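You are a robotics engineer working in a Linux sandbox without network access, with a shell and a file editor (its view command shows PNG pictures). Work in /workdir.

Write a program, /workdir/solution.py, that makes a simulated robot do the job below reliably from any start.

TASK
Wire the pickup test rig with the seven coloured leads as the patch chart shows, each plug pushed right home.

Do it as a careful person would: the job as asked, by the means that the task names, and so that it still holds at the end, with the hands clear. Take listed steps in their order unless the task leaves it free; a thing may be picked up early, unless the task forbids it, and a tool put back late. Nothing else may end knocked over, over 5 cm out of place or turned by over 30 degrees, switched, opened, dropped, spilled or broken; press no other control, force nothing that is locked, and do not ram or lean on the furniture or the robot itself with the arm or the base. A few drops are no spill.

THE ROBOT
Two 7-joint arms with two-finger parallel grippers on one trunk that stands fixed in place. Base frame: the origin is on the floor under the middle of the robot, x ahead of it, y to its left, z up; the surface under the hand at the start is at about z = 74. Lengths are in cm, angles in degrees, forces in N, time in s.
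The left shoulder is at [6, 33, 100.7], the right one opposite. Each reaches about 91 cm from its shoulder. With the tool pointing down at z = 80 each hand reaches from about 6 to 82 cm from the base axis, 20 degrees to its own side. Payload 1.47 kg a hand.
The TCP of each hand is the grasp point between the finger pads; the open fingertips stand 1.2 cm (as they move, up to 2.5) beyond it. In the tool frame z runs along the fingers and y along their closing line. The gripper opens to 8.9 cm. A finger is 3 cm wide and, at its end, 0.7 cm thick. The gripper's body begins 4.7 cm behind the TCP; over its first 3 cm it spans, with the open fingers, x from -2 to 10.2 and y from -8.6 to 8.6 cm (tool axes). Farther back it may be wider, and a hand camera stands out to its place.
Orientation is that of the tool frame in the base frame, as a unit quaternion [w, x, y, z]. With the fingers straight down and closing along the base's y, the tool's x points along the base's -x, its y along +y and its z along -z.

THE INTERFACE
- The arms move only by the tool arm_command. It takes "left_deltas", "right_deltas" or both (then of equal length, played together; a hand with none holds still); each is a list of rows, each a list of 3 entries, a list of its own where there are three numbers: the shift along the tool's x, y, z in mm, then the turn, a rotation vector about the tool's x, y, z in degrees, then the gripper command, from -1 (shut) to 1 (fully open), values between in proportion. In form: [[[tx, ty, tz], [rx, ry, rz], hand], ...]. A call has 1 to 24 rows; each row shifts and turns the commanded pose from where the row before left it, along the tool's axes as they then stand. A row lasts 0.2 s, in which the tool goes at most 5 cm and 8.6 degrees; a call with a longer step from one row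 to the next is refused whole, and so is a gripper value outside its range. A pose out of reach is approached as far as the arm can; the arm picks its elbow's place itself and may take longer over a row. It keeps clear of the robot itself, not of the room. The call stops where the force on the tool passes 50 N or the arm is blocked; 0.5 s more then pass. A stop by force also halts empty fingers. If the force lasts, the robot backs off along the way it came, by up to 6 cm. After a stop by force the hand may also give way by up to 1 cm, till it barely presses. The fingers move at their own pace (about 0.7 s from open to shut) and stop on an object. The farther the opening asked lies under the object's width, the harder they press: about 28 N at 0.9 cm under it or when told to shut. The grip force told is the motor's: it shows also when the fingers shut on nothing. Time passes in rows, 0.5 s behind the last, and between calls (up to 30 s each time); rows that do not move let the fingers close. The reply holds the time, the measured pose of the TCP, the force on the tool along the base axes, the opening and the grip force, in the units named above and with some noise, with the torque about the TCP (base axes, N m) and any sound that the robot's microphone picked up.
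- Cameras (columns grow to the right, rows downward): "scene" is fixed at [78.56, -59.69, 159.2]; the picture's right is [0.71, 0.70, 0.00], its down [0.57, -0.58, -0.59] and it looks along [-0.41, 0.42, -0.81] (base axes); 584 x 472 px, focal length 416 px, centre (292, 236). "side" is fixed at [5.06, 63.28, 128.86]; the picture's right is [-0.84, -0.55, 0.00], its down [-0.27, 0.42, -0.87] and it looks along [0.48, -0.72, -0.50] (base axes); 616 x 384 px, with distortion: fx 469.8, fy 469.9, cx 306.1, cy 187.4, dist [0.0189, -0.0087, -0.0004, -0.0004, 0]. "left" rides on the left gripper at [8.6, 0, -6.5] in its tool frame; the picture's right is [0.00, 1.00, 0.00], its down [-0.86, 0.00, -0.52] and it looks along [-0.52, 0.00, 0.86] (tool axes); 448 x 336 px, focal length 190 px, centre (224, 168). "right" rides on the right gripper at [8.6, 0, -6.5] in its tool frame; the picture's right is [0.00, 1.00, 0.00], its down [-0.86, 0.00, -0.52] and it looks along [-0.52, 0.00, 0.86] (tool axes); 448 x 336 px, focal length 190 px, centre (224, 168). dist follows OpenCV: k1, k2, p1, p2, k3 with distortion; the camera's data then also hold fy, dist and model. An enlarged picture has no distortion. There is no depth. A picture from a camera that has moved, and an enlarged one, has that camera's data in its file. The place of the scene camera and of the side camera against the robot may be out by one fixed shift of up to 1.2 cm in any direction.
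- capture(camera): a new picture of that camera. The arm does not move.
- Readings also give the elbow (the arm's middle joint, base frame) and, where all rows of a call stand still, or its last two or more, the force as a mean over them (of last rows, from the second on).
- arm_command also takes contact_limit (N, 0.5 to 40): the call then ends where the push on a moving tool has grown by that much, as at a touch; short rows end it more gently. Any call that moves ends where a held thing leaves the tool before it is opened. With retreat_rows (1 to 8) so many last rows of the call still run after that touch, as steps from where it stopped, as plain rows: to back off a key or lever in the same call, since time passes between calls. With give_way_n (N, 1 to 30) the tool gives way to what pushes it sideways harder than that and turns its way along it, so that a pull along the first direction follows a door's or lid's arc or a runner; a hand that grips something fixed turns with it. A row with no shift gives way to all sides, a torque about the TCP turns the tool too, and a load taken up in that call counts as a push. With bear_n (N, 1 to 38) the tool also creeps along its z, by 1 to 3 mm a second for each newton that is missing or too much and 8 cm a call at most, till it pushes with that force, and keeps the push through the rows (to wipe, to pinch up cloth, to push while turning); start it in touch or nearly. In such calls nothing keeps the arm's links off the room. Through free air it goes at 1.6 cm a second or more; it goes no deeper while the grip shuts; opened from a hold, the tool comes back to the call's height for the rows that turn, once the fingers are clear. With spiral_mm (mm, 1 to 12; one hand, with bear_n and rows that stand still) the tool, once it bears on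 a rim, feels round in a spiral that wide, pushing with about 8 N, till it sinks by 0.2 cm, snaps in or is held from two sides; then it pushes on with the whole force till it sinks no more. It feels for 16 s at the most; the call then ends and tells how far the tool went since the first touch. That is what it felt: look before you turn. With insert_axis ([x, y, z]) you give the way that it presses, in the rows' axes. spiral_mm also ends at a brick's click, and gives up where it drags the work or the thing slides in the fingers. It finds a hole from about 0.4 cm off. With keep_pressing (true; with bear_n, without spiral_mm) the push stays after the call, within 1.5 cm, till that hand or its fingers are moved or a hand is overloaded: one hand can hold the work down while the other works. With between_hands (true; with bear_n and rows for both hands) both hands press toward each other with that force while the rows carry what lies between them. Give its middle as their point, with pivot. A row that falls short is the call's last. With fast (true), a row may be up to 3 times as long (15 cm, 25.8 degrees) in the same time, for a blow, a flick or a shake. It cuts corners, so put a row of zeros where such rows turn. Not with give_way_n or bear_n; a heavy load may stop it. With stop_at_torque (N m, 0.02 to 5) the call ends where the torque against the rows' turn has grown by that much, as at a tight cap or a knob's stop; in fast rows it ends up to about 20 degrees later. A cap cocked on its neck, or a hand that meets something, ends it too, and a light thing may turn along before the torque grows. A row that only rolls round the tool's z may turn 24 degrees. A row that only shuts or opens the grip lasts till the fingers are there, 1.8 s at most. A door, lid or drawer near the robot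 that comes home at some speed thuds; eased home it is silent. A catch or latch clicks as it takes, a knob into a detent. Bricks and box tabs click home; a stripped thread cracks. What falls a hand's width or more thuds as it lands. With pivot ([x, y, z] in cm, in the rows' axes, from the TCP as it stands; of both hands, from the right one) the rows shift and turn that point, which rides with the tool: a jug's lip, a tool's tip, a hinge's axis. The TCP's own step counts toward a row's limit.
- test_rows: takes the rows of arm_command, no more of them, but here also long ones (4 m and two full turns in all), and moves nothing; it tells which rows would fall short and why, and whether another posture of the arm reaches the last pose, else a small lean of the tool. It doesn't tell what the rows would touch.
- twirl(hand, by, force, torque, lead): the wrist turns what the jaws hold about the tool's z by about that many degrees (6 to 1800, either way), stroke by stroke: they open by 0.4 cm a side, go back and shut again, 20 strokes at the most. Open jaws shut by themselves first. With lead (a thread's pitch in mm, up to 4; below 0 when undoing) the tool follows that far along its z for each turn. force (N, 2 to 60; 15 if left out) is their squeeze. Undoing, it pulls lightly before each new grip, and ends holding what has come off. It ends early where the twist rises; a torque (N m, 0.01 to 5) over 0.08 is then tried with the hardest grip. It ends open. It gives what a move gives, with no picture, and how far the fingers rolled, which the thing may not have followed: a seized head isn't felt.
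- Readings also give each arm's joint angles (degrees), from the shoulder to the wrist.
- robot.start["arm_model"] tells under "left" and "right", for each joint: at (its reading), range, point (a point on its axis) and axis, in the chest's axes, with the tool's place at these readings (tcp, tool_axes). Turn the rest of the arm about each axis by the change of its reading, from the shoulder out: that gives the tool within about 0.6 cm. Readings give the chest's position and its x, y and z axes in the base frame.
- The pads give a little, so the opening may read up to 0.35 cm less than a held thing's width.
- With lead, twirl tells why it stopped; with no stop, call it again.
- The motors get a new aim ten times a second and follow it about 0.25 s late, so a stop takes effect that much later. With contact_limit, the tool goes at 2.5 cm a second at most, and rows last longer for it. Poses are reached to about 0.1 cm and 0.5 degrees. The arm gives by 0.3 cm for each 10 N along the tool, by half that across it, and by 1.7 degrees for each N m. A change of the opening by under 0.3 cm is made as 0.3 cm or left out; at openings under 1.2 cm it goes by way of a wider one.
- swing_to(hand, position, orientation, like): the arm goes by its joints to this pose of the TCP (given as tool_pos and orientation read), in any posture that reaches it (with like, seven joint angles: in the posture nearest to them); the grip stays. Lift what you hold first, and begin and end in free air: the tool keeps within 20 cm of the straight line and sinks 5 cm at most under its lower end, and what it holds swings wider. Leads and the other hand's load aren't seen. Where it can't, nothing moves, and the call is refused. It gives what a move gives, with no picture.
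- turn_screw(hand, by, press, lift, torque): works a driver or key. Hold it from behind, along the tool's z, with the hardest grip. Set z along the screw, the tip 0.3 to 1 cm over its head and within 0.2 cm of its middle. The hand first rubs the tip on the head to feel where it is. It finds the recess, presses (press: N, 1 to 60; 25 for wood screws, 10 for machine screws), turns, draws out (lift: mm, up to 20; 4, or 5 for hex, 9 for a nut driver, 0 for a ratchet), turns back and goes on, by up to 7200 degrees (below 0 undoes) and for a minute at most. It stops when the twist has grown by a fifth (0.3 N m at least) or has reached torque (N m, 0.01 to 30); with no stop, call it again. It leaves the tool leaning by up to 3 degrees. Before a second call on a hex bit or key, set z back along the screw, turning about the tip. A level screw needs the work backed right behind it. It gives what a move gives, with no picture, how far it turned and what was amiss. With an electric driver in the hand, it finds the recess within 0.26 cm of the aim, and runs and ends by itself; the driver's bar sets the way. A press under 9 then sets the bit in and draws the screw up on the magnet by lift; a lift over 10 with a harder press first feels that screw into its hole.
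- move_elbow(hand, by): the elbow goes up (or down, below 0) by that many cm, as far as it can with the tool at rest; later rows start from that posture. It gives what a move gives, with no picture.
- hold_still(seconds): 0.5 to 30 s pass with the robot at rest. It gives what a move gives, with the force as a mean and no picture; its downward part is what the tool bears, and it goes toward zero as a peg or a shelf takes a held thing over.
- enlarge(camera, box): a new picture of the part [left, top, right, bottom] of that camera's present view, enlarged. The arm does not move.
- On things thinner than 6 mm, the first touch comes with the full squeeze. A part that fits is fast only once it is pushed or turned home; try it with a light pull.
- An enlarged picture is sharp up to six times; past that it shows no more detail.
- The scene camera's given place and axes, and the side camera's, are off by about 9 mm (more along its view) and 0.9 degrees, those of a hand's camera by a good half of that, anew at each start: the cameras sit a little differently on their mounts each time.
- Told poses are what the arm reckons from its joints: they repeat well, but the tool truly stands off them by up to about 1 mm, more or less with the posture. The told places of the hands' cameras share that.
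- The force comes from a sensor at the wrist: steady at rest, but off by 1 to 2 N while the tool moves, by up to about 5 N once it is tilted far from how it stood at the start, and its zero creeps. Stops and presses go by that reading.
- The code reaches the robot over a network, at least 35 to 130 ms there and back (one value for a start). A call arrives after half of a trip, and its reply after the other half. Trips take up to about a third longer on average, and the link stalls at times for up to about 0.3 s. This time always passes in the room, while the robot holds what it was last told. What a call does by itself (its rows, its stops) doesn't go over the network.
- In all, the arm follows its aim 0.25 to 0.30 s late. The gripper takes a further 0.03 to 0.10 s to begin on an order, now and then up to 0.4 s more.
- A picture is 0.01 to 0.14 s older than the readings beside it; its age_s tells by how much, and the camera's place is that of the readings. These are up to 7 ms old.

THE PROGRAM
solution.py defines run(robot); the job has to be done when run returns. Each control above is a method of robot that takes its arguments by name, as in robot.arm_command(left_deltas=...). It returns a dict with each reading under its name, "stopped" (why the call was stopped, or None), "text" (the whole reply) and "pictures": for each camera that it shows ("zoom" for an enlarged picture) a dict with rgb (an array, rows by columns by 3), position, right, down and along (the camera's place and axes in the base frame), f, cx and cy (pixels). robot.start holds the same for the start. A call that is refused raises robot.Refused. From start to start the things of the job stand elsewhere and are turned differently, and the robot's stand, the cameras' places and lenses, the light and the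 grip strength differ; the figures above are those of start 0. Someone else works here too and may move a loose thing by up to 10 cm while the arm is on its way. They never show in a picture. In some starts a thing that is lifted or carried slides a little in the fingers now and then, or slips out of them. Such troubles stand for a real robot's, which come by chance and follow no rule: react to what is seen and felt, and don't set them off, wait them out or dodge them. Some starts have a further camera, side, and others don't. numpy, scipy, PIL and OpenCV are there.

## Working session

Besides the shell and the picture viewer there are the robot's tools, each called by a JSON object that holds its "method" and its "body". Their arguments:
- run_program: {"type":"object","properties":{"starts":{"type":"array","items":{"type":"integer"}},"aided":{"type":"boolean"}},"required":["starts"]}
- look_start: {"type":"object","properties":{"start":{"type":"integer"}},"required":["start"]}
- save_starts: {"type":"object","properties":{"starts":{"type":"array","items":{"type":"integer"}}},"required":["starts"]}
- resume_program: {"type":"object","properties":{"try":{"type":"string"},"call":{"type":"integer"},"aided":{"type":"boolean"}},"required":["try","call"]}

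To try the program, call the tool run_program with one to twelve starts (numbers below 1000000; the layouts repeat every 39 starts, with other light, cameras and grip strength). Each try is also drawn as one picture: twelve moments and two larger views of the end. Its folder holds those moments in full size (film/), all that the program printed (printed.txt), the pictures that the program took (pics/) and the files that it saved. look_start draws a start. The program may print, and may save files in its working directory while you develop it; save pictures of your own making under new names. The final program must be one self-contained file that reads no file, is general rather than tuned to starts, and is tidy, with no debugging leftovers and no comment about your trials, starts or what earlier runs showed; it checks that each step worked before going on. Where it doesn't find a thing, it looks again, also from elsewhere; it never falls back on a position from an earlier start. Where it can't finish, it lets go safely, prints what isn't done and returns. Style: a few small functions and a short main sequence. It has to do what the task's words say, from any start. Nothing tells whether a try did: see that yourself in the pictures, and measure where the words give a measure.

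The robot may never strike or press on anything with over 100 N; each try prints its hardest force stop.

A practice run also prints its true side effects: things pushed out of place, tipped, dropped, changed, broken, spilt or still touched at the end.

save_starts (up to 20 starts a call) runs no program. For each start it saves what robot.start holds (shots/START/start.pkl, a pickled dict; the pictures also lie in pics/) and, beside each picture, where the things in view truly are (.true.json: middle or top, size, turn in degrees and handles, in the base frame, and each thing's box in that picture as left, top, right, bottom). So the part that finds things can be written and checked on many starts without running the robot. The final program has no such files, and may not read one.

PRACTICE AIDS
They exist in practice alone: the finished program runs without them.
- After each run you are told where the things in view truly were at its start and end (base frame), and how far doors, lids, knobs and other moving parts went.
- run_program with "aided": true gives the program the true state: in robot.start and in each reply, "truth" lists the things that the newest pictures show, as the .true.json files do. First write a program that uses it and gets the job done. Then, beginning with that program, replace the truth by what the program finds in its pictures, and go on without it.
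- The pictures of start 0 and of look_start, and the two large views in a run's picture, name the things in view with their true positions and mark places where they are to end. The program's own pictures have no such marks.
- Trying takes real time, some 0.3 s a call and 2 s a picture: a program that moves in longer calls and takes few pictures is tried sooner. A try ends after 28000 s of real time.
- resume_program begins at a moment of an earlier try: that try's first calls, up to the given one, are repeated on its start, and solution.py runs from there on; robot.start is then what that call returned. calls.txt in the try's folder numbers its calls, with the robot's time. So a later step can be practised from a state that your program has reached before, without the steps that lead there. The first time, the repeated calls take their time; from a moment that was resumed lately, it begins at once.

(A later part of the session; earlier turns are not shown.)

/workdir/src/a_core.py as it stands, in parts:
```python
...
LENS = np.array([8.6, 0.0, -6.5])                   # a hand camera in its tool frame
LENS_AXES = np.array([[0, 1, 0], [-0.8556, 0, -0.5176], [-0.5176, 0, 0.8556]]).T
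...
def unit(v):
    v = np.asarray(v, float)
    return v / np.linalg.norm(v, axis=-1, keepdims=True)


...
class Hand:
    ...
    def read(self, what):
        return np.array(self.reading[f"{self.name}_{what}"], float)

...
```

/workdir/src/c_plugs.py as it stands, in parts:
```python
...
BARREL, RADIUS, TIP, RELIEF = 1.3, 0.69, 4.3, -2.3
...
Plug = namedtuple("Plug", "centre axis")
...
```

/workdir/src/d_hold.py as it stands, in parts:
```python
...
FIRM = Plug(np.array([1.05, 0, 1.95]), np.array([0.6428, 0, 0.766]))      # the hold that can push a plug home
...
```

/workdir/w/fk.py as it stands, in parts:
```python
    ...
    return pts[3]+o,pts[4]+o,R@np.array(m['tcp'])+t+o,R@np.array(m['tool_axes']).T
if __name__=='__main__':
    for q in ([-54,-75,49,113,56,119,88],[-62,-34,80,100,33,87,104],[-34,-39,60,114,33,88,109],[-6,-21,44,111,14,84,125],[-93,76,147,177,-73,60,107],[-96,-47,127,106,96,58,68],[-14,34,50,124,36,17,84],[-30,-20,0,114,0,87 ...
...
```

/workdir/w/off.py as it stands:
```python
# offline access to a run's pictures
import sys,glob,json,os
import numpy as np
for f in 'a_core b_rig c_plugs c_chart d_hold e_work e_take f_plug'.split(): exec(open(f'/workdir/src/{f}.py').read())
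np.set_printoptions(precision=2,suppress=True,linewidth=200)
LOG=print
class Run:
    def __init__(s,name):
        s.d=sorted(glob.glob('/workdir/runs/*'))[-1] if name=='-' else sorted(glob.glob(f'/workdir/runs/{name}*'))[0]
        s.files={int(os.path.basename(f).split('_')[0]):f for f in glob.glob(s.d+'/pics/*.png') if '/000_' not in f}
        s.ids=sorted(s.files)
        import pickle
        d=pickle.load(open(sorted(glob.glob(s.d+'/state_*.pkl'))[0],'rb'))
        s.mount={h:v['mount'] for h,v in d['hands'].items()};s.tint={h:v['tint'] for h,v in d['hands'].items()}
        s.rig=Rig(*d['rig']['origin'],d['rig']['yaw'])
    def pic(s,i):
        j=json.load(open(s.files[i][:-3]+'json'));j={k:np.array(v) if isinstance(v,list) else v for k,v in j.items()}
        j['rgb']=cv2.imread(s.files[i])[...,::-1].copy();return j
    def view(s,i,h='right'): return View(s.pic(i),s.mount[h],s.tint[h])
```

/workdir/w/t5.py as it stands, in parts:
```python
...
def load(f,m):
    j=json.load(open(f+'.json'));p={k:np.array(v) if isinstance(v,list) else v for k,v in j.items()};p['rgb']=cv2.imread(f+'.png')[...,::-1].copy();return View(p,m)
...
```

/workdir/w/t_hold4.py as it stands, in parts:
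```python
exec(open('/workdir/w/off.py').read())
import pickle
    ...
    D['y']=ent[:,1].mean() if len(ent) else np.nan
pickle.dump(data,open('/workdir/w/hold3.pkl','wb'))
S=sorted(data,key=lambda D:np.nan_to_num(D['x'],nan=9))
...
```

View /workdir/w/m.png

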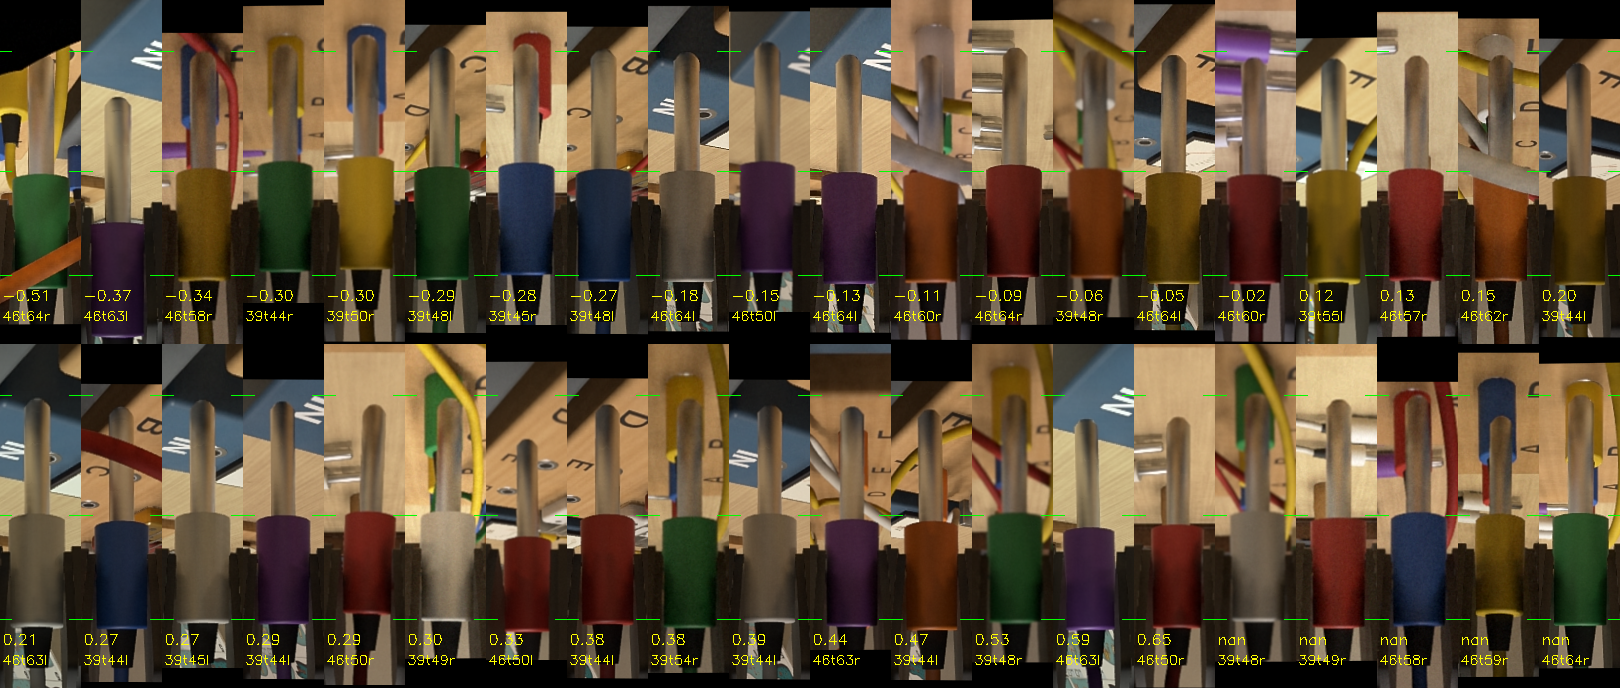

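```bash
cd /workdir; cat > w/t_hold5.py <<'E'
exec(open('/workdir/w/off.py').read())
import pickle
data=pickle.load(open('/workdir/w/hold3.pkl','rb'))
C=0.025
AL,AC=np.mgrid[-3:5.6:0.025,-1.0:1.001:0.025]
def edges(strip):
    im=cv2.GaussianBlur(np.log(strip.astype(np.float32)+20),(0,0),1.2)
    valid=ndimage.minimum_filter(strip.max(2),7)>0
    return np.stack(np.gradient(im,axis=(0,1)))*valid[...,None]
def outline_score(g,outline,tau=0.03):
    tot=0
    for (a,y),(da,dy) in zip(outline,unit(np.gradient(outline,axis=0))):
        across=np.linalg.norm(g[0]*dy-g[1]*da,axis=2);along=np.linalg.norm(g[0]*da+g[1]*dy,axis=2)
        e=np.tanh(np.maximum(across-1.5*along,0)/tau)
        tot=tot+ndimage.shift(e,(-a/C,-y/C),order=1)
    return tot/len(outline)
t=np.radians(np.linspace(-90,90,13))
tipo=np.r_[[(-0.33-k,-0.3) for k in (0.6,0.4,0.2)],np.c_[0.33*(np.cos(t)-1),0.3*np.sin(t)],[(-0.33-k,0.3) for k in (0.2,0.4,0.6)]]
ys=np.linspace(-0.6,0.6,13)
front=np.c_[0.17*(np.sqrt(1-(ys/0.7)**2)-1),ys]
rear=np.c_[-0.03*(np.sqrt(1-(ys/0.7)**2)-1),ys]
def best(sc,lo,hi,lat):
    m=(AL>lo)&(AL<hi)&(np.abs(AC)<=lat)
    s=np.where(m,sc,-1);i=np.unravel_index(s.argmax(),s.shape)
    w=np.maximum(s-0.85*s[i],0)*(np.hypot(AL-AL[i],AC-AC[i])<0.1)
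    sec=np.where(np.abs(AL-AL[i])>0.15,s,-1).max()
    return (w*AL).sum()/w.sum(),(w*AC).sum()/w.sum(),s[i],sec
if __name__=='__main__':
  for D in data:
    g=edges(D['strip'])
    D['T']=best(outline_score(g,tipo),2.8,5.3,0.3)
    D['F']=best(outline_score(g,front,0.08),-0.2,2.2,0.03)
    D['B']=best(outline_score(g,rear,0.08),D['F'][0]-3.1,D['F'][0]-2.1,0.03)
  pickle.dump(data,open('/workdir/w/hold4.pkl','wb'))
E
time python3 w/t_hold5.py; cat > w/t_hold6.py <<'E'
import pickle,numpy as np,cv2
np.set_printoptions(precision=3,suppress=True,linewidth=200)
data=pickle.load(open('/workdir/w/hold4.pkl','rb'))
T,F,B=(np.array([D[k] for D in data]) for k in 'TFB');x=np.array([D['x'] for D in data]);y=np.array([D['y'] for D in data])
for n,v in (('T',T),('F',F),('B',B)): print(n,np.percentile(v,[1,5,25,50,75,95,99],axis=0).T)
print(np.percentile(F[:,0]-B[:,0],[1,5,25,50,75,95,99]),np.percentile(T[:,0]-F[:,0],[1,5,25,50,75,95,99]))
im=np.full((600,1500,3),255,np.uint8)
def sc(o,u,v,r):
    for a,b,D in zip(u,v,data):
        if np.isfinite(b): cv2.circle(im,(int(o+250+a/r*250),int(300-b*300)),3,(0,0,255) if D['hand']=='left' else (255,0,0),-1 if len(D['dabs'])>1 else 1)
    cv2.line(im,(o,300),(o+500,300),0);cv2.line(im,(o+250,0),(o+250,600),0)
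L=T[:,0]-(F[:,0]+B[:,0])/2
sc(0,L-np.median(L),x,0.6);W=F[:,0]-B[:,0];sc(500,W-np.median(W),x,0.4);sc(1000,T[:,1]*np.array([1 for D in data]),y,0.4)
cv2.imwrite('/workdir/w/m.png',im)
E
python3 w/t_hold6.py
```

```text
T [[ 3.173  3.719  4.199  4.271  4.354  4.495  4.74 ]
 [-0.168 -0.108 -0.055 -0.015  0.032  0.075  0.188]
 [ 0.656  0.724  0.879  0.933  0.982  1.     1.   ]
 [ 0.54   0.568  0.599  0.644  0.711  0.787  0.899]]
F [[ 0.745  1.169  1.267  1.337  1.398  1.509  1.696]
 [-0.017 -0.011 -0.004 -0.     0.002  0.01   0.018]
 [ 0.395  0.492  0.842  0.951  0.98   0.995  0.998]
 [ 0.041  0.072  0.147  0.229  0.308  0.449  0.683]]
B [[-1.591 -1.516 -1.445 -1.386 -1.32  -1.202 -1.05 ]
 [-0.009 -0.008 -0.003 -0.     0.002  0.007  0.011]
 [ 0.759  0.807  0.859  0.898  0.928  0.971  0.99 ]
 [ 0.013  0.018  0.047  0.094  0.213  0.473  0.589]]
[2.266 2.637 2.695 2.719 2.74  2.777 2.875] [1.935 2.475 2.908 2.952 2.986 3.049 3.343]
real	0m23.393s
user	0m22.318s
sys	0m1.223s
```

View /workdir/w/m.png

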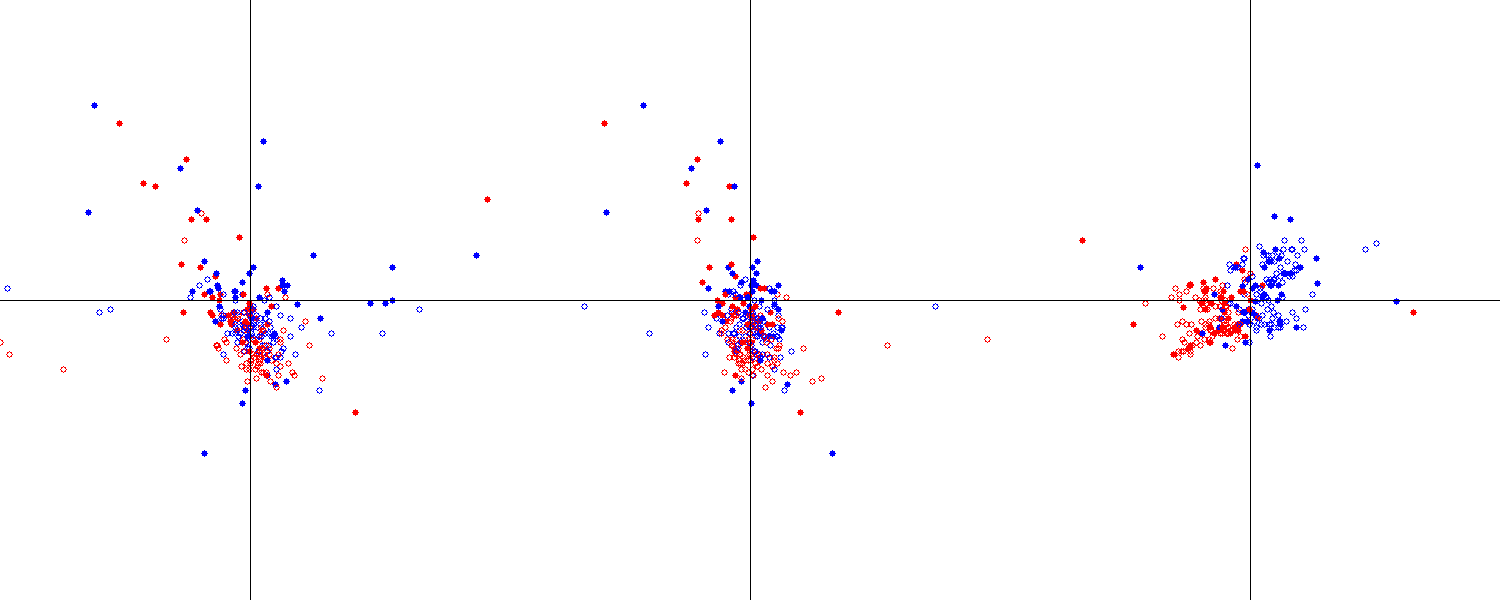

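```bash
cd /workdir; cat > w/t_hold7.py <<'E'
exec(open('/workdir/w/off.py').read())
import pickle
data=pickle.load(open('/workdir/w/hold4.pkl','rb'))
runs={}
N=np.cross(FIRM.axis,[0,1,0]);print(N)   # away from camera?
def fit(D,marks):
    R=runs.get(D['name']) or Run(D['name']);runs[D['name']]=R
    eye=LENS+LENS_AXES@R.mount[D['hand']][:3]
    found=FIRM.centre+np.outer([D['F'][0],D['B'][0],D['T'][0]],FIRM.axis)
    def posed(x): return Plug(FIRM.centre+x[0]*FIRM.axis+x[1]*N,unit(FIRM.axis+x[2]*N))
    def mis(x):
        p=posed(x);m=p.centre+marks@np.stack([p.axis,-np.cross(p.axis,[0,1,0])])
        return np.r_[np.cross(unit(m-eye),unit(found-eye))[:,1]*11/np.array([.025,.025,.03]),x/[2,0.25,0.06]]
    r=least_squares(mis,np.zeros(3));return posed(r.x),r.x,r.cost
good=[D for D in data if D['T'][2]>0.8 and D['T'][2]-D['T'][3]>0.12 and D['F'][2]-D['F'][3]>0.3 and np.isfinite(D['x']) and D['dabs'][0][2]<0.25]
print(len(good))
for marks in ([[1.28,0.69],[-1.28,0.69],[4.4,0.1]],[[1.27,0.69],[-1.27,0.69],[4.3,0.0]],[[1.26,0.69],[-1.26,0.69],[4.25,0.0]],[[1.27,0.69],[-1.27,0.69],[4.22,0.0]]):
    o=[]
    for D in good:
        p,x,c=fit(D,np.array(marks));tip=p.centre+TIP*p.axis-FIRM.centre-TIP*FIRM.axis
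        o.append([D['x'],tip@N,*x,c,D['y'],D['T'][1]])
    o=np.array(o);r=o[:,0]-o[:,1]
    print(marks,'x',np.median(o[:,0]),o[:,0].std(),'res',np.median(r),r.std(),'sdt',np.median(o[:,2:6],0),o[:,2:5].std(0),np.polyfit(o[:,1],o[:,0],1))
print('y',o[:,6].std(),(o[:,6]-o[:,7]).std(),(o[:,6]-o[:,7]).mean(),np.polyfit(o[:,7],o[:,6],1))
for D,q in zip(good,o):
    if len(D['dabs'])>3 or abs(q[1])>0.25: print(D['name'],D['hand'],D['c'],len(D['dabs']),q)
E
python3 w/t_hold7.py
```

```text
[-0.77  0.    0.64]
214
[[1.28, 0.69], [-1.28, 0.69], [4.4, 0.1]] x -0.1 0.14761155811543158 res -0.16984276093336823 0.1522142309135778 sdt [-0.13  0.03  0.01  0.1 ] [0.13 0.13 0.02] [ 0.48 -0.12]
[[1.27, 0.69], [-1.27, 0.69], [4.3, 0.0]] x -0.1 0.14761155811543158 res 0.06693232730399337 0.15327620631213856 sdt [-0.11 -0.01 -0.04  0.3 ] [0.13 0.13 0.02] [ 0.48 -0.  ]
[[1.26, 0.69], [-1.26, 0.69], [4.25, 0.0]] x -0.1 0.14761155811543158 res 0.16665356167263387 0.15398927814840244 sdt [-0.12 -0.07 -0.05  0.45] [0.13 0.13 0.02] [0.48 0.04]
[[1.27, 0.69], [-1.27, 0.69], [4.22, 0.0]] x -0.1 0.14761155811543158 res 0.18911324819051412 0.15436057805649012 sdt [-0.1  -0.02 -0.07  0.83] [0.13 0.14 0.02] [0.47 0.05]
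y 0.09767199519312271 0.08750752931553293 0.00346842584373185 [0.77 0.  ]
039_start44 right red 1 [-0.25 -0.32 -0.    0.01 -0.08  1.01  0.1   0.07]
039_start44 left red 10 [ 0.38  0.06 -0.12  0.1  -0.01  0.14 -0.12 -0.01]
039_start44 right blue 3 [-0.04 -0.31  0.01  0.04 -0.08  1.18  0.11  0.02]
039_start44 right yellow 1 [-0.15 -0.31 -0.09  0.06 -0.09  1.36  0.13  0.03]
039_start44 right white 1 [-0.11 -0.33  0.06  0.02 -0.08  1.14  0.17  0.07]
039_start44 right orange 1 [-0.19 -0.39  0.12 -0.06 -0.08  0.97  0.17  0.18]
039_start44 right purple 3 [-0.02 -0.26  0.03  0.02 -0.07  0.75  0.14  0.05]
039_start45 right red 1 [-0.12 -0.32 -0.11 -0.07 -0.06  0.57 -0.08 -0.  ]
039_start45 left red 1 [-0.16 -0.35 -0.23 -0.07 -0.07  0.77  0.09  0.  ]
039_start45 right blue 2 [-0.28 -0.45  0.03 -0.17 -0.07  0.88 -0.04 -0.01]
039_start45 right yellow 3 [-0.03 -0.35  0.04 -0.13 -0.05  0.54 -0.1   0.03]
039_start45 left yellow 1 [-0.14 -0.29 -0.13 -0.06 -0.06  0.52  0.07 -0.  ]
039_start45 right green 1 [-0.06 -0.45 -0.06 -0.05 -0.09  1.48  0.07  0.03]
039_start45 left green 3 [-0.03 -0.32 -0.21 -0.06 -0.06  0.61  0.12 -0.02]
039_start45 left white 4 [ 0.27 -0.06 -0.05  0.03 -0.02  0.11  0.05  0.02]
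039_start45 right purple 2 [-0.12 -0.41 -0.03 -0.09 -0.07  0.92 -0.15 -0.04]
039_start45 left purple 3 [ 0.04 -0.45 -0.04 -0.12 -0.08  1.04  0.1  -0.01]
039_start48 left red 1 [-0.2  -0.31 -0.13 -0.03 -0.06  0.69 -0.08 -0.12]
039_start48 left blue 1 [-0.27 -0.4  -0.11 -0.09 -0.07  0.9  -0.11 -0.1 ]
039_start48 left yellow 1 [-0.18 -0.27 -0.1  -0.03 -0.06  0.55 -0.13 -0.11]
039_start48 left green 1 [-0.29 -0.41 -0.05 -0.06 -0.08  1.16 -0.07 -0.11]
039_start48 left white 3 [-0.04 -0.28 -0.04 -0.08 -0.05  0.37 -0.1  -0.09]
039_start48 left orange 1 [-0.22 -0.33 -0.11 -0.02 -0.07  0.85 -0.12 -0.14]
039_start48 right purple 1 [-0.05 -0.26  0.01  0.03 -0.07  0.96  0.02  0.1 ]
039_start48 left purple 1 [-0.25 -0.52 -0.06 -0.16 -0.08  1.25 -0.08 -0.1 ]
039_start49 left red 1 [-0.13 -0.3  -0.18 -0.03 -0.06  0.69 -0.1  -0.06]
039_start49 left blue 1 [-0.1  -0.4  -0.1  -0.03 -0.09  1.3  -0.1  -0.03]
039_start49 left yellow 1 [-0.18 -0.3   0.1   0.   -0.07  0.93 -0.09 -0.07]
039_start49 right green 2 [-0.27 -0.42 -0.11 -0.04 -0.09  1.38  0.11  0.08]
039_start49 left white 1 [-0.2  -0.35 -0.09 -0.02 -0.08  1.01 -0.11 -0.05]
039_start49 left purple 1 [-0.06 -0.25 -0.07  0.02 -0.06  0.77 -0.11 -0.08]
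039_start50 right red 1 [-0.09 -0.48 -0.07 -0.21 -0.06  0.95  0.02 -0.01]
039_start50 left red 1 [-0.21 -0.28 -0.15  0.05 -0.08  1.07  0.01 -0.13]
039_start50 right blue 1 [-0.12 -0.54 -0.08 -0.19 -0.08  1.29  0.08  0.07]
039_start50 right yellow 1 [-0.3  -0.67  0.16 -0.22 -0.1   2.07  0.07  0.04]
039_start50 left yellow 1 [-0.24 -0.29 -0.19  0.11 -0.09  1.75  0.02 -0.11]
039_start50 right green 1 [-0.16 -0.52 -0.09 -0.2  -0.07  1.15  0.07  0.04]
039_start50 right white 3 [ 0.09 -0.35 -0.01 -0.09 -0.06  0.63  0.05  0.03]
039_start50 right orange 1 [-0.09 -0.41  0.07 -0.15 -0.06  0.72  0.07  0.03]
039_start50 left purple 1 [-0.21 -0.4  -0.14  0.03 -0.1   1.76  0.   -0.08]
039_start51 right red 1 [-0.13 -0.42 -0.16 -0.15 -0.06  0.77  0.06  0.05]
039_start51 right blue 1 [-0.17 -0.54 -0.07 -0.2  -0.08  1.24  0.03  0.02]
039_start51 right yellow 3 [-0.11 -0.44 -0.02 -0.07 -0.09  1.34 -0.01  0.01]
039_start51 right green 1 [-0.13 -0.46 -0.08 -0.09 -0.09  1.28  0.06  0.04]
039_start51 right orange 3 [-0.1  -0.4  -0.04 -0.16 -0.06  0.69 -0.05  0.01]
039_start51 right purple 1 [-0.19 -0.51 -0.15 -0.16 -0.08  1.22 -0.01 -0.03]
039_start52 right red 1 [-0.15 -0.34 -0.13 -0.06 -0.07  0.72  0.08  0.  ]
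039_start52 right blue 3 [-0.06 -0.54  0.09 -0.02 -0.12  2.42  0.04 -0.01]
039_start52 right yellow 1 [-0.18 -0.45  0.2  -0.01 -0.1   1.74  0.05  0.04]
039_start52 left yellow 2 [-0.06 -0.26 -0.21  0.02 -0.07  0.73 -0.06 -0.03]
039_start52 right green 1 [-0.15 -0.31 -0.02  0.03 -0.08  1.06  0.06 -0.01]
039_start52 left white 1 [-0.15 -0.5   0.03 -0.09 -0.1   1.5  -0.08 -0.02]
039_start52 right purple 4 [ 0.01 -0.29  0.02  0.05 -0.08  1.13  0.02 -0.06]
039_start53 right red 1 [-0.09 -0.32 -0.09 -0.03 -0.07  0.82  0.13  0.04]
039_start53 right blue 1 [-0.09 -0.32 -0.01 -0.07 -0.06  0.56  0.17  0.09]
039_start53 right green 11 [ 0.07 -0.44 -0.03 -0.06 -0.09  1.37  0.45  0.01]
039_start54 right red 1 [-0.16 -0.29 -0.01  0.01 -0.07  0.9   0.12  0.07]
039_start54 left red 1 [-0.1  -0.35 -0.09 -0.05 -0.07  0.84 -0.11 -0.04]
039_start54 right blue 1 [-0.16 -0.28 -0.04  0.01 -0.07  0.84  0.09  0.05]
039_start54 left yellow 1 [-0.11 -0.34 -0.11 -0.03 -0.07  0.91 -0.12 -0.01]
039_start54 left orange 2 [-0.03 -0.27 -0.13  0.02 -0.07  0.84 -0.1  -0.02]
039_start54 left purple 1 [-0.18 -0.38 -0.11 -0.06 -0.08  0.96 -0.11 -0.03]
039_start55 right red 1 [-0.08 -0.33 -0.11 -0.1  -0.05  0.53  0.01  0.03]
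039_start55 left red 1 [-0.09 -0.36 -0.07 -0.01 -0.08  1.14  0.   -0.07]
039_start55 right blue 1 [-0.09 -0.26 -0.08 -0.   -0.06  0.67 -0.03  0.  ]
039_start55 right green 1 [-0.19 -0.44 -0.08 -0.07 -0.08  1.25 -0.04  0.04]
039_start55 left white 4 [-0.02 -0.39 -0.06 -0.01 -0.09  1.4  -0.01 -0.04]
039_start55 left orange 1 [-0.05 -0.25 -0.17  0.01 -0.06  0.66  0.01 -0.09]
039_start55 left purple 1 [-0.06 -0.27 -0.08 -0.   -0.06  0.71  0.01 -0.07]
046_start50 right red 12 [ 0.29  0.57  0.11  0.52  0.01  4.28 -0.01  0.23]
046_start50 right red 12 [ 0.65  0.49 -0.24  0.37  0.03  1.96  0.06  0.11]
046_start50 left red 12 [ 0.33  1.38 -0.36  1.17  0.05 16.92 -0.06  0.01]
046_start50 right blue 6 [-0.01 -0.57  0.21 -0.17 -0.09  1.59  0.01  0.02]
046_start50 left blue 4 [-0.16 -0.3  -0.06  0.02 -0.07  0.98  0.03 -0.07]
046_start50 right yellow 4 [ 0.05 -0.49 -0.03 -0.11 -0.09  1.42  0.02  0.02]
046_start50 left yellow 2 [-0.25 -0.3  -0.14  0.07 -0.09  1.42  0.07 -0.06]
046_start50 right green 8 [ 0.05 -0.51 -0.04 -0.19 -0.07  1.15  0.27  0.06]
046_start50 right white 3 [ 0.06 -0.29  0.02 -0.03 -0.06  0.68  0.05  0.05]
046_start50 right orange 1 [ 0.   -0.44 -0.03 -0.17 -0.06  0.83  0.09  0.04]
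046_start50 left purple 1 [-0.15 -0.31  0.16  0.1  -0.09  1.8   0.04 -0.07]
046_start56 left red 1 [-0.21 -0.32 -0.11 -0.01 -0.07  0.9  -0.14 -0.09]
046_start56 right blue 1 [-0.09 -0.35 -0.09 -0.12 -0.05  0.54  0.15  0.03]
046_start56 left blue 4 [-0.17 -0.27 -0.1   0.01 -0.06  0.75 -0.14 -0.07]
046_start56 right yellow 1 [-0.11 -0.25 -0.08 -0.01 -0.06  0.59  0.15  0.02]
046_start56 left yellow 1 [-0.19 -0.33 -0.2  -0.   -0.08  1.04 -0.15 -0.09]
046_start56 left green 1 [-0.18 -0.29 -0.2  -0.01 -0.07  0.83 -0.13 -0.07]
046_start56 right purple 1 [-0.12 -0.31 -0.15 -0.06 -0.06  0.57  0.15  0.03]
046_start57 right blue 1 [-0.05 -0.39 -0.12 -0.15 -0.06  0.65  0.14 -0.01]
046_start57 right yellow 1 [-0.17 -0.35 -0.11 -0.05 -0.07  0.87  0.12 -0.01]
046_start57 left yellow 1 [-0.18 -0.34 -0.17  0.   -0.08  1.02 -0.06 -0.04]
046_start57 right green 1 [-0.12 -0.38 -0.09 -0.09 -0.07  0.79  0.11 -0.03]
046_start57 left green 1 [-0.2  -0.29 -0.12  0.02 -0.07  0.89 -0.08 -0.07]
046_start57 right orange 1 [-0.12 -0.28 -0.17 -0.06 -0.05  0.47  0.1  -0.03]
046_start58 right red 1 [-0.14 -0.3  -0.14 -0.04 -0.06  0.59  0.06  0.03]
046_start58 left red 1 [-0.23 -0.33 -0.11 -0.02 -0.07  0.9  -0.1  -0.06]
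046_start58 left blue 1 [-0.22 -0.32 -0.23 -0.08 -0.06  0.57 -0.09 -0.04]
046_start58 right yellow 10 [-0.34 -0.29 -0.1   0.01 -0.07  0.88  0.02  0.05]
046_start58 right green 5 [-0.2  -0.39 -0.22 -0.03 -0.08  1.19  0.05  0.01]
046_start58 left green 1 [-0.19 -0.34 -0.17 -0.02 -0.07  1.03 -0.08 -0.07]
046_start58 left white 1 [-0.14 -0.33 -0.13 -0.04 -0.07  0.75 -0.1  -0.03]
046_start58 right orange 3 [-0.12 -0.35 -0.13 -0.09 -0.06  0.66  0.07 -0.  ]
046_start58 right purple 1 [-0.09 -0.31 -0.2   0.01 -0.07  0.99  0.02  0.01]
046_start58 left purple 1 [-0.24 -0.38 -0.17 -0.04 -0.08  1.08 -0.09 -0.03]
046_start59 left yellow 1 [-0.07 -0.48 -0.11 -0.08 -0.09  1.39 -0.03 -0.07]
046_start59 left white 1 [-0.14 -0.37 -0.09 -0.01 -0.08  1.15 -0.08 -0.02]
046_start59 left orange 1 [-0.21 -0.37 -0.08 -0.05 -0.07  0.88  0.02 -0.  ]
046_start59 right purple 1 [-0.14 -0.27 -0.09  0.02 -0.07  0.82 -0.05  0.02]
046_start59 left purple 1 [-0.16 -0.35 -0.09 -0.05 -0.07  0.74 -0.06 -0.04]
046_start60 left red 1 [-0.23 -0.32 -0.16 -0.06 -0.06  0.59 -0.12 -0.08]
046_start60 right blue 1 [-0.17 -0.29 -0.13 -0.04 -0.06  0.63  0.    0.03]
046_start60 left blue 1 [-0.22 -0.43 -0.13 -0.11 -0.07  0.95 -0.12 -0.06]
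046_start60 right yellow 1 [-0.07 -0.26 -0.08  0.02 -0.06  0.87 -0.04 -0.01]
046_start60 left yellow 1 [-0.25 -0.41 -0.2  -0.09 -0.07  0.94 -0.17 -0.1 ]
046_start60 right green 1 [-0.14 -0.28 -0.14 -0.01 -0.06  0.79 -0.01 -0.03]
046_start60 left white 1 [-0.26 -0.66 -0.17 -0.33 -0.08  1.77 -0.11 -0.04]
046_start60 left orange 3 [-0.07 -0.27 -0.19 -0.05 -0.05  0.46 -0.15 -0.09]
046_start60 right purple 1 [-0.04 -0.29 -0.1  -0.04 -0.06  0.61 -0.03 -0.02]
046_start60 left purple 1 [-0.24 -0.49 -0.17 -0.16 -0.08  1.1  -0.16 -0.03]
046_start61 left red 1 [-0.2  -0.29 -0.15 -0.02 -0.06  0.69 -0.04 -0.03]
046_start61 right blue 5 [ 0.11 -0.32 -0.02 -0.03 -0.07  0.73 -0.14 -0.01]
046_start61 right yellow 1 [-0.11 -0.41  0.23 -0.12 -0.07  0.83 -0.07  0.01]
046_start61 left yellow 2 [-0.14 -0.25 -0.17 -0.01 -0.06  0.56  0.01 -0.03]
046_start61 left green 2 [-0.14 -0.31 -0.03 -0.   -0.07  0.88 -0.07 -0.  ]
046_start61 left white 3 [-0.01 -0.28 -0.16 -0.01 -0.06  0.67 -0.03 -0.  ]
046_start61 left purple 1 [-0.13 -0.39 -0.13  0.02 -0.1   1.67 -0.01 -0.07]
046_start62 right red 1 [-0.04 -0.27 -0.05 -0.04 -0.05  0.52  0.1   0.07]
046_start62 left blue 1 [-0.2  -0.35 -0.18 -0.1  -0.06  0.61 -0.08 -0.04]
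046_start62 left yellow 1 [-0.17 -0.25 -0.2  -0.   -0.06  0.59 -0.14 -0.06]
046_start62 right green 1 [-0.11 -0.34 -0.04 -0.05 -0.07  0.75  0.13  0.06]
046_start62 left green 1 [-0.21 -0.31 -0.17 -0.07 -0.06  0.54 -0.1  -0.04]
046_start62 left white 1 [-0.26 -0.28 -0.19  0.04 -0.08  1.08 -0.08 -0.02]
046_start62 left purple 1 [-0.21 -0.27 -0.17 -0.02 -0.06  0.61 -0.1  -0.04]
046_start63 left red 3 [ 0.04 -0.44 -0.23 -0.13 -0.07  0.95  0.05 -0.1 ]
046_start63 right blue 1 [-0.08 -0.35  0.07 -0.06 -0.07  0.76 -0.08  0.02]
046_start63 right yellow 1 [-0.12 -0.39 -0.02 -0.07 -0.07  0.92 -0.07  0.05]
046_start63 left yellow 1 [ 0.01 -0.56 -0.27 -0.24 -0.07  1.34  0.04 -0.12]
046_start63 right green 1 [-0.05 -0.4   0.   -0.05 -0.08  1.14 -0.09  0.05]
046_start63 left green 2 [-0.08 -0.47 -0.25 -0.18 -0.07  0.96 -0.03 -0.11]
046_start63 right white 1 [ 0.01 -0.35 -0.06 -0.04 -0.07  0.9  -0.04  0.07]
046_start63 left white 3 [ 0.21 -0.33 -0.14 -0.09 -0.06  0.55  0.04 -0.07]
046_start63 right orange 1 [-0.03 -0.32  0.07 -0.11 -0.05  0.47 -0.08  0.03]
046_start63 left orange 1 [ 0.02 -0.48 -0.22 -0.2  -0.07  0.98  0.03 -0.1 ]
046_start63 right purple 6 [ 0.44  0.11 -0.14  0.23 -0.03  0.88 -0.08  0.05]
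046_start63 left purple 12 [ 0.59  0.46 -0.26  0.51 -0.01  4.72 -0.08 -0.19]
046_start63 left purple 10 [-0.37 -0.85 -1.4  -0.41 -0.1   3.25  0.05 -0.1 ]
046_start64 right red 1 [-0.09 -0.32 -0.02 -0.11 -0.05  0.44 -0.03  0.09]
046_start64 left red 1 [-0.16 -0.39 -0.21 -0.15 -0.06  0.67 -0.02 -0.05]
046_start64 right blue 1 [-0.23 -0.42 -0.06 -0.1  -0.08  0.96 -0.1   0.01]
046_start64 right yellow 1 [-0.07 -0.32 -0.1  -0.05 -0.06  0.65 -0.09  0.05]
046_start64 left yellow 3 [-0.05 -0.31 -0.16 -0.04 -0.06  0.68  0.03 -0.01]
046_start64 right green 1 [-0.17 -0.35 -0.22 -0.02 -0.08  0.99 -0.12  0.03]
046_start64 right green 2 [ 0.03 -0.44 -0.05 -0.08 -0.08  1.17 -0.09  0.08]
046_start64 right green 1 [-0.09 -0.52 -0.14 -0.14 -0.09  1.37 -0.09  0.04]
046_start64 right green 1 [-0.07 -0.36 -0.2  -0.03 -0.08  0.98 -0.09  0.08]
046_start64 left white 1 [-0.18 -0.32 -0.09  0.01 -0.08  1.09 -0.02 -0.04]
046_start64 right purple 1 [-0.05 -0.29  0.06  0.   -0.07  0.81 -0.06  0.07]
046_start64 left purple 1 [-0.13 -0.32 -0.15 -0.04 -0.07  0.73  0.01 -0.05]
046_start64 left green 1 [-0.18 -0.35 -0.22 -0.03 -0.07  0.98 -0.02 -0.06]
```

```bash
cd /workdir; grep -h " off \|swing refused" runs/039_*/log.txt runs/046_*/log.txt | cut -c1-170 | head -40; echo; cut -c1-150 w/l63.txt | sed -n '/== purple/,$p' | grep -v "retry" | head -70
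```

```text
   off [-0.07 -0.04  2.68] 0.4 None [-53.8 -75.5  48.6 113.4  56.4 119.4  88. ]
   off [-0.06 -0.04  2.69] 0.4 None [-53.9 -75.5  48.6 113.4  56.4 119.4  88. ]
   off [0.03 0.   2.55] 0.2 None [-53.6 -75.2  48.9 113.5  56.2 118.8  88.7]
   off [ 0.03 -0.01  2.56] 0.3 None [-53.6 -75.2  48.9 113.5  56.2 118.8  88.7]
   off [0.03 0.   2.67] 0.4 None [-53.7 -75.3  48.8 113.3  56.2 119.1  88.2]
   off [ 0.04 -0.01  2.68] 0.2 None [-53.7 -75.2  48.8 113.3  56.2 119.1  88.2]
   swing refused [ 81.3 -74.8  11.7 176.7 -36.5  98.7 137.5]
   off [ 0.1  -1.31  4.34] stopped in row 8 (left hand): the arm was blocked (forearm on something outside); the commanded pose is now the measured one [ 126.5 -111.5  -5
   off [0.81 0.55 2.77] stopped in row 5 (right hand): the force on the tool passed its limit at 50 N (the readings are from after the stop) (hand on the other arm); the 
   off [-0.09 -0.05  2.97] None [-53.8 -75.2  48.4 113.   56.1 119.3  88.3] [ -6.98  -8.5  111.51]
   off [-0.07 -0.06  2.99] None [-53.8 -75.2  48.4 113.   56.1 119.3  88.3] [ -6.99  -8.51 111.61]
   off [-0.07 -0.06  2.98] None [-53.8 -75.2  48.4 113.   56.1 119.3  88.3] [ -6.99  -8.51 111.61]
   off [-0.   -0.03  2.19] None [-53.2 -75.5  49.2 114.2  56.3 118.4  88.8] [ -7.3   -8.6  111.31]
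   off [-0.   -0.03  2.21] None [-53.2 -75.5  49.2 114.2  56.3 118.4  88.8] [ -7.3   -8.6  111.31]
   off [-0.   -0.03  2.21] None [-53.2 -75.5  49.2 114.2  56.3 118.4  88.8] [ -7.3   -8.6  111.31]
   off [0.03 0.02 2.12] None [-53.1 -75.6  49.3 114.3  56.4 118.3  88.4] [ -7.32  -8.6  111.31]
   off [0.03 0.02 2.14] None [-53.2 -75.6  49.3 114.2  56.4 118.3  88.4] [ -7.32  -8.6  111.31]
   off [0.03 0.02 2.13] None [-53.2 -75.6  49.3 114.2  56.4 118.3  88.4] [ -7.32  -8.6  111.31]
   off [ 1.25 -1.52  0.59] None [116.  -78.8 -14.7 181.3 -62.1 105.7 113.4] [ 19.39  57.41 111.4 ]
   off [-0.07  0.15 -2.31] None [ 55.   62.6  -6.   62.4  30.8  17.1 147.8] [ 22.7    9.98 109.61]
   off [-0.08 -0.05  1.87] None [ 55.5  58.2  -6.5  64.5  31.   17.3 147.8] [ 22.12  10.51 111.71]
   off [-0.04  0.07 -3.21] None [ 56.3  64.   -8.8  60.   31.9  20.3 148.9] [ 22.51   9.62 108.91]
   off [-0.17 -0.02  2.7 ] None [ 56.7  57.4  -9.2  63.6  31.9  21.3 148.4] [ 21.79  10.5  112.1 ]
   off [-0.03  0.11 -3.15] None [ 56.3  61.5  -7.8  64.6  35.5  17.  144.4] [ 22.2    9.92 110.1 ]
   off [0.   0.09 2.9 ] None [ 56.5  54.8  -7.8  68.3  36.   17.3 143.6] [ 21.48  10.9  113.29]

== purple OUT IN 06:03:29
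 pick left 0.1 [ 8.47 11.09 -3.14] [-0.98 0.18 -0. ] [ 0.94 0. -0.34] [ 0.34 -0.06 -0.94]
 refit 0.2 [ 0. 0.08 -0.09] [ 0. 0. -0.]
 hangs right [1.71 0.13 0.23] [ 0.03 -0.03 -1. ] 90
 hangs left [ 0.08 -0.71 0.92] [ 0.11 0.13 -0.99] 90
 refit 0.19 [-0. 0. -0.28] [-0. 0. 0.]
 probes 6 [[-0.05,-0.07,0.07],[0.34,-0.07,-0.12],[0.37,-0.11,-0.15],[0.29,-0.16,-0.1],[0.12,0.06,0.02],[0.44,-0.08,-1.06]]
 tip right IN -90 [ 0.43 -0.04 -2.95] [-40. 45. 30. 92. 20. 60. 62.]
 refit 0.13 [ 0. -0. -0.27] [ 0. -0. 0.]
 probes none [[-0.18,0.01,0.12],[0.09,0.01,0.12],[-0.16,0.14,0.12],[0.4,0.04,0.02],[0.27,-0.15,-0.04],[0.43,-0.12,-0.12],[0.61,0.02,-0.23],[0.53,-0.04
 refit 0.15 [-0. 0. 0.] [ 0. 0. -0.]
 probes none [[-0.05,-0.02,0.02],[0.13,-0.0,-0.63],[0.24,0.01,-0.63],[0.09,0.14,-0.17],[0.07,-0.03,-0.62],[0.06,-0.05,-0.65],[0.21,-0.11,-0.61],[-0.37
 refit 0.19 [ 0. -0. -0.19] [0. 0. 0.]
 probes 6 [[-0.14,-0.03,-0.24],[-0.04,0.05,-0.41],[0.12,-0.0,-0.58],[0.07,0.05,-0.72],[0.25,0.05,-0.79],[0.22,-0.25,-0.85]]
 push 19 -1.81 [-3.9 3.7 16.3] 1.36 
 push 23 -0.01 [-2. 1.5 22.2] 1.36 
 push 27 0.05 [-1. 0.8 0.5] 1.36 
 refit 0.64 [ 0. -0. -0.82] [-0. 0. 0.]
 stuck -3.2203098273074175
 refit 0.62 [-0. 0. -0.81] [-0. 0. 0.]
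 probes 1 [[0.19,-0.02,-1.38]]
 push 19 -0.01 [-1.1 1. 18.1] 1.36 
 push 23 -0.01 [-1.9 1.9 22.8] 1.36 
 push 27 0.0 [-1.8 2.2 26.9] 1.36 
 refit 0.73 [ 0. 0. -0.37] [0. 0. 0.]
 stuck -3.21512860491066
SETBACK the purple plug does not go into socket OUT [([ 57., 59., -10., 63., 32., 20., 149.]), ([-29., -21., -0., 114., 0., 87., -29.])] [(1.36), (2.6
 pull [-3.8 -0.8 -8.9] 1.36 None
 pull [-5. 0. -8.8] 1.36 None
 pull [-7.7 0.1 0.4] 1.36 pop
 pull [-6.4 0.1 -1.5] 1.36 None
 best only 0.43
 best only 0.53
 hangs left [-0.87 -4.52 -0.62] [-0.14 -0.53 -0.84] 130
 refit 0.09 [-0. -0. 0.19] [-0. -0. 0.]
 probes 1 [[0.15,-0.1,-0.94]]
 push 19 -0.12 [-1.6 0.8 17.6] 1.36 
 push 23 -0.06 [-2.4 0.9 23.5] 1.36 
 push 27 -0.33 [ 0. 0. 21.4] 1.36 
 refit 0.12 [ 0. 0. -0.02] [-0. 0. 0.]
 stuck -2.2856906275051614
 tip right IN -90 [ 0.34 -0.13 -1.07] [-22. 40. 7. 89. 37. 70. 54.]
 refit 0.16 [ 0. -0. -1.25] [-0. -0. 0.]
 probes 10 [[0.11,-0.06,-0.16],[0.34,-0.11,-0.17],[0.33,0.14,-0.19],[-0.4,-0.03,-0.36],[-0.23,-0.04,-0.24],[-0.3,-0.25,-0.2],[-0.07,-0.24,-0.17],[-0.4
 push 19 -0.3 [-0.8 1. 18.6] 1.4 
 push 23 0.0 [-0.8 0.6 22.4] 1.4 
 push 27 0.0 [-0.7 0.5 26. ] 1.4 
 refit 0.09 [ 0. -0. -0.05] [0. 0. 0.]
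 stuck -2.372795701085323
 off [-0.07 0.15 -2.31] None [ 55. 62.6 -6. 62.4 30.8 17.1 147.8] [ 22.7 9.98 109.61]
 off [-0.08 -0.05 1.87] None [ 55.5 58.2 -6.5 64.5 31. 17.3 147.8] [ 22.12 10.51 111.71]
 refit 0.1 [ 0. -0. 0.14] [-0. -0. -0.]
 probes 3 [[-0.02,0.02,-0.56],[0.0,0.04,-0.65],[0.01,0.03,-1.01]]
 push 19 -0.07 [-1.4 0.7 19. ] 1.36 
 push 23 -0.78 [ 0. -0.1 19. ] 1.36 
 push 27 -0.41 [-0.2 -0.1 26.6] 1.36 
 refit 0.07 [0. 0. 0.01] [0. 0. 0.]
 stuck -2.5122988770878294
 off [-0.04 0.07 -3.21] None [ 56.3 64. -8.8 60. 31.9 20.3 148.9] [ 22.51 9.62 108.91]
 off [-0.17 -0.02 2.7 ] None [ 56.7 57.4 -9.2 63.6 31.9 21.3 148.4] [ 21.79 10.5 112.1 ]
 refit 0.13 [ 0. -0. 0.29] [0. 0. 0.]
 probes 10 [[-0.12,-0.02,0.0],[0.13,-0.02,-0.02],[-0.08,0.1,-0.01],[-0.42,0.09,-0.02],[0.49,0.02,-0.13],[0.25,0.16,-0.0],[0.4,-0.2,-0.03],[-0.41,-0.17
 push 19 -0.53 [ 0. -0.1 14.9] 1.36 
 push 23 -0.36 [-2.3 2.7 23.2] 1.36 
 push 27 -0.01 [-2.4 2.8 27.2] 1.36 
 refit 0.08 [0. 0. 0.02] [-0. 0. 0.]
 stuck -2.7889279471110626
 off [-0.03 0.11 -3.15] None [ 56.3 61.5 -7.8 64.6 35.5 17. 144.4] [ 22.2 9.92 110.1 ]
 off [0. 0.09 2.9 ] None [ 56.5 54.8 -7.8 68.3 36. 17.3 143.6] [ 21.48 10.9 113.29]
 refit 0.17 [ 0. -0. 0.51] [-0. -0. 0.]
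```

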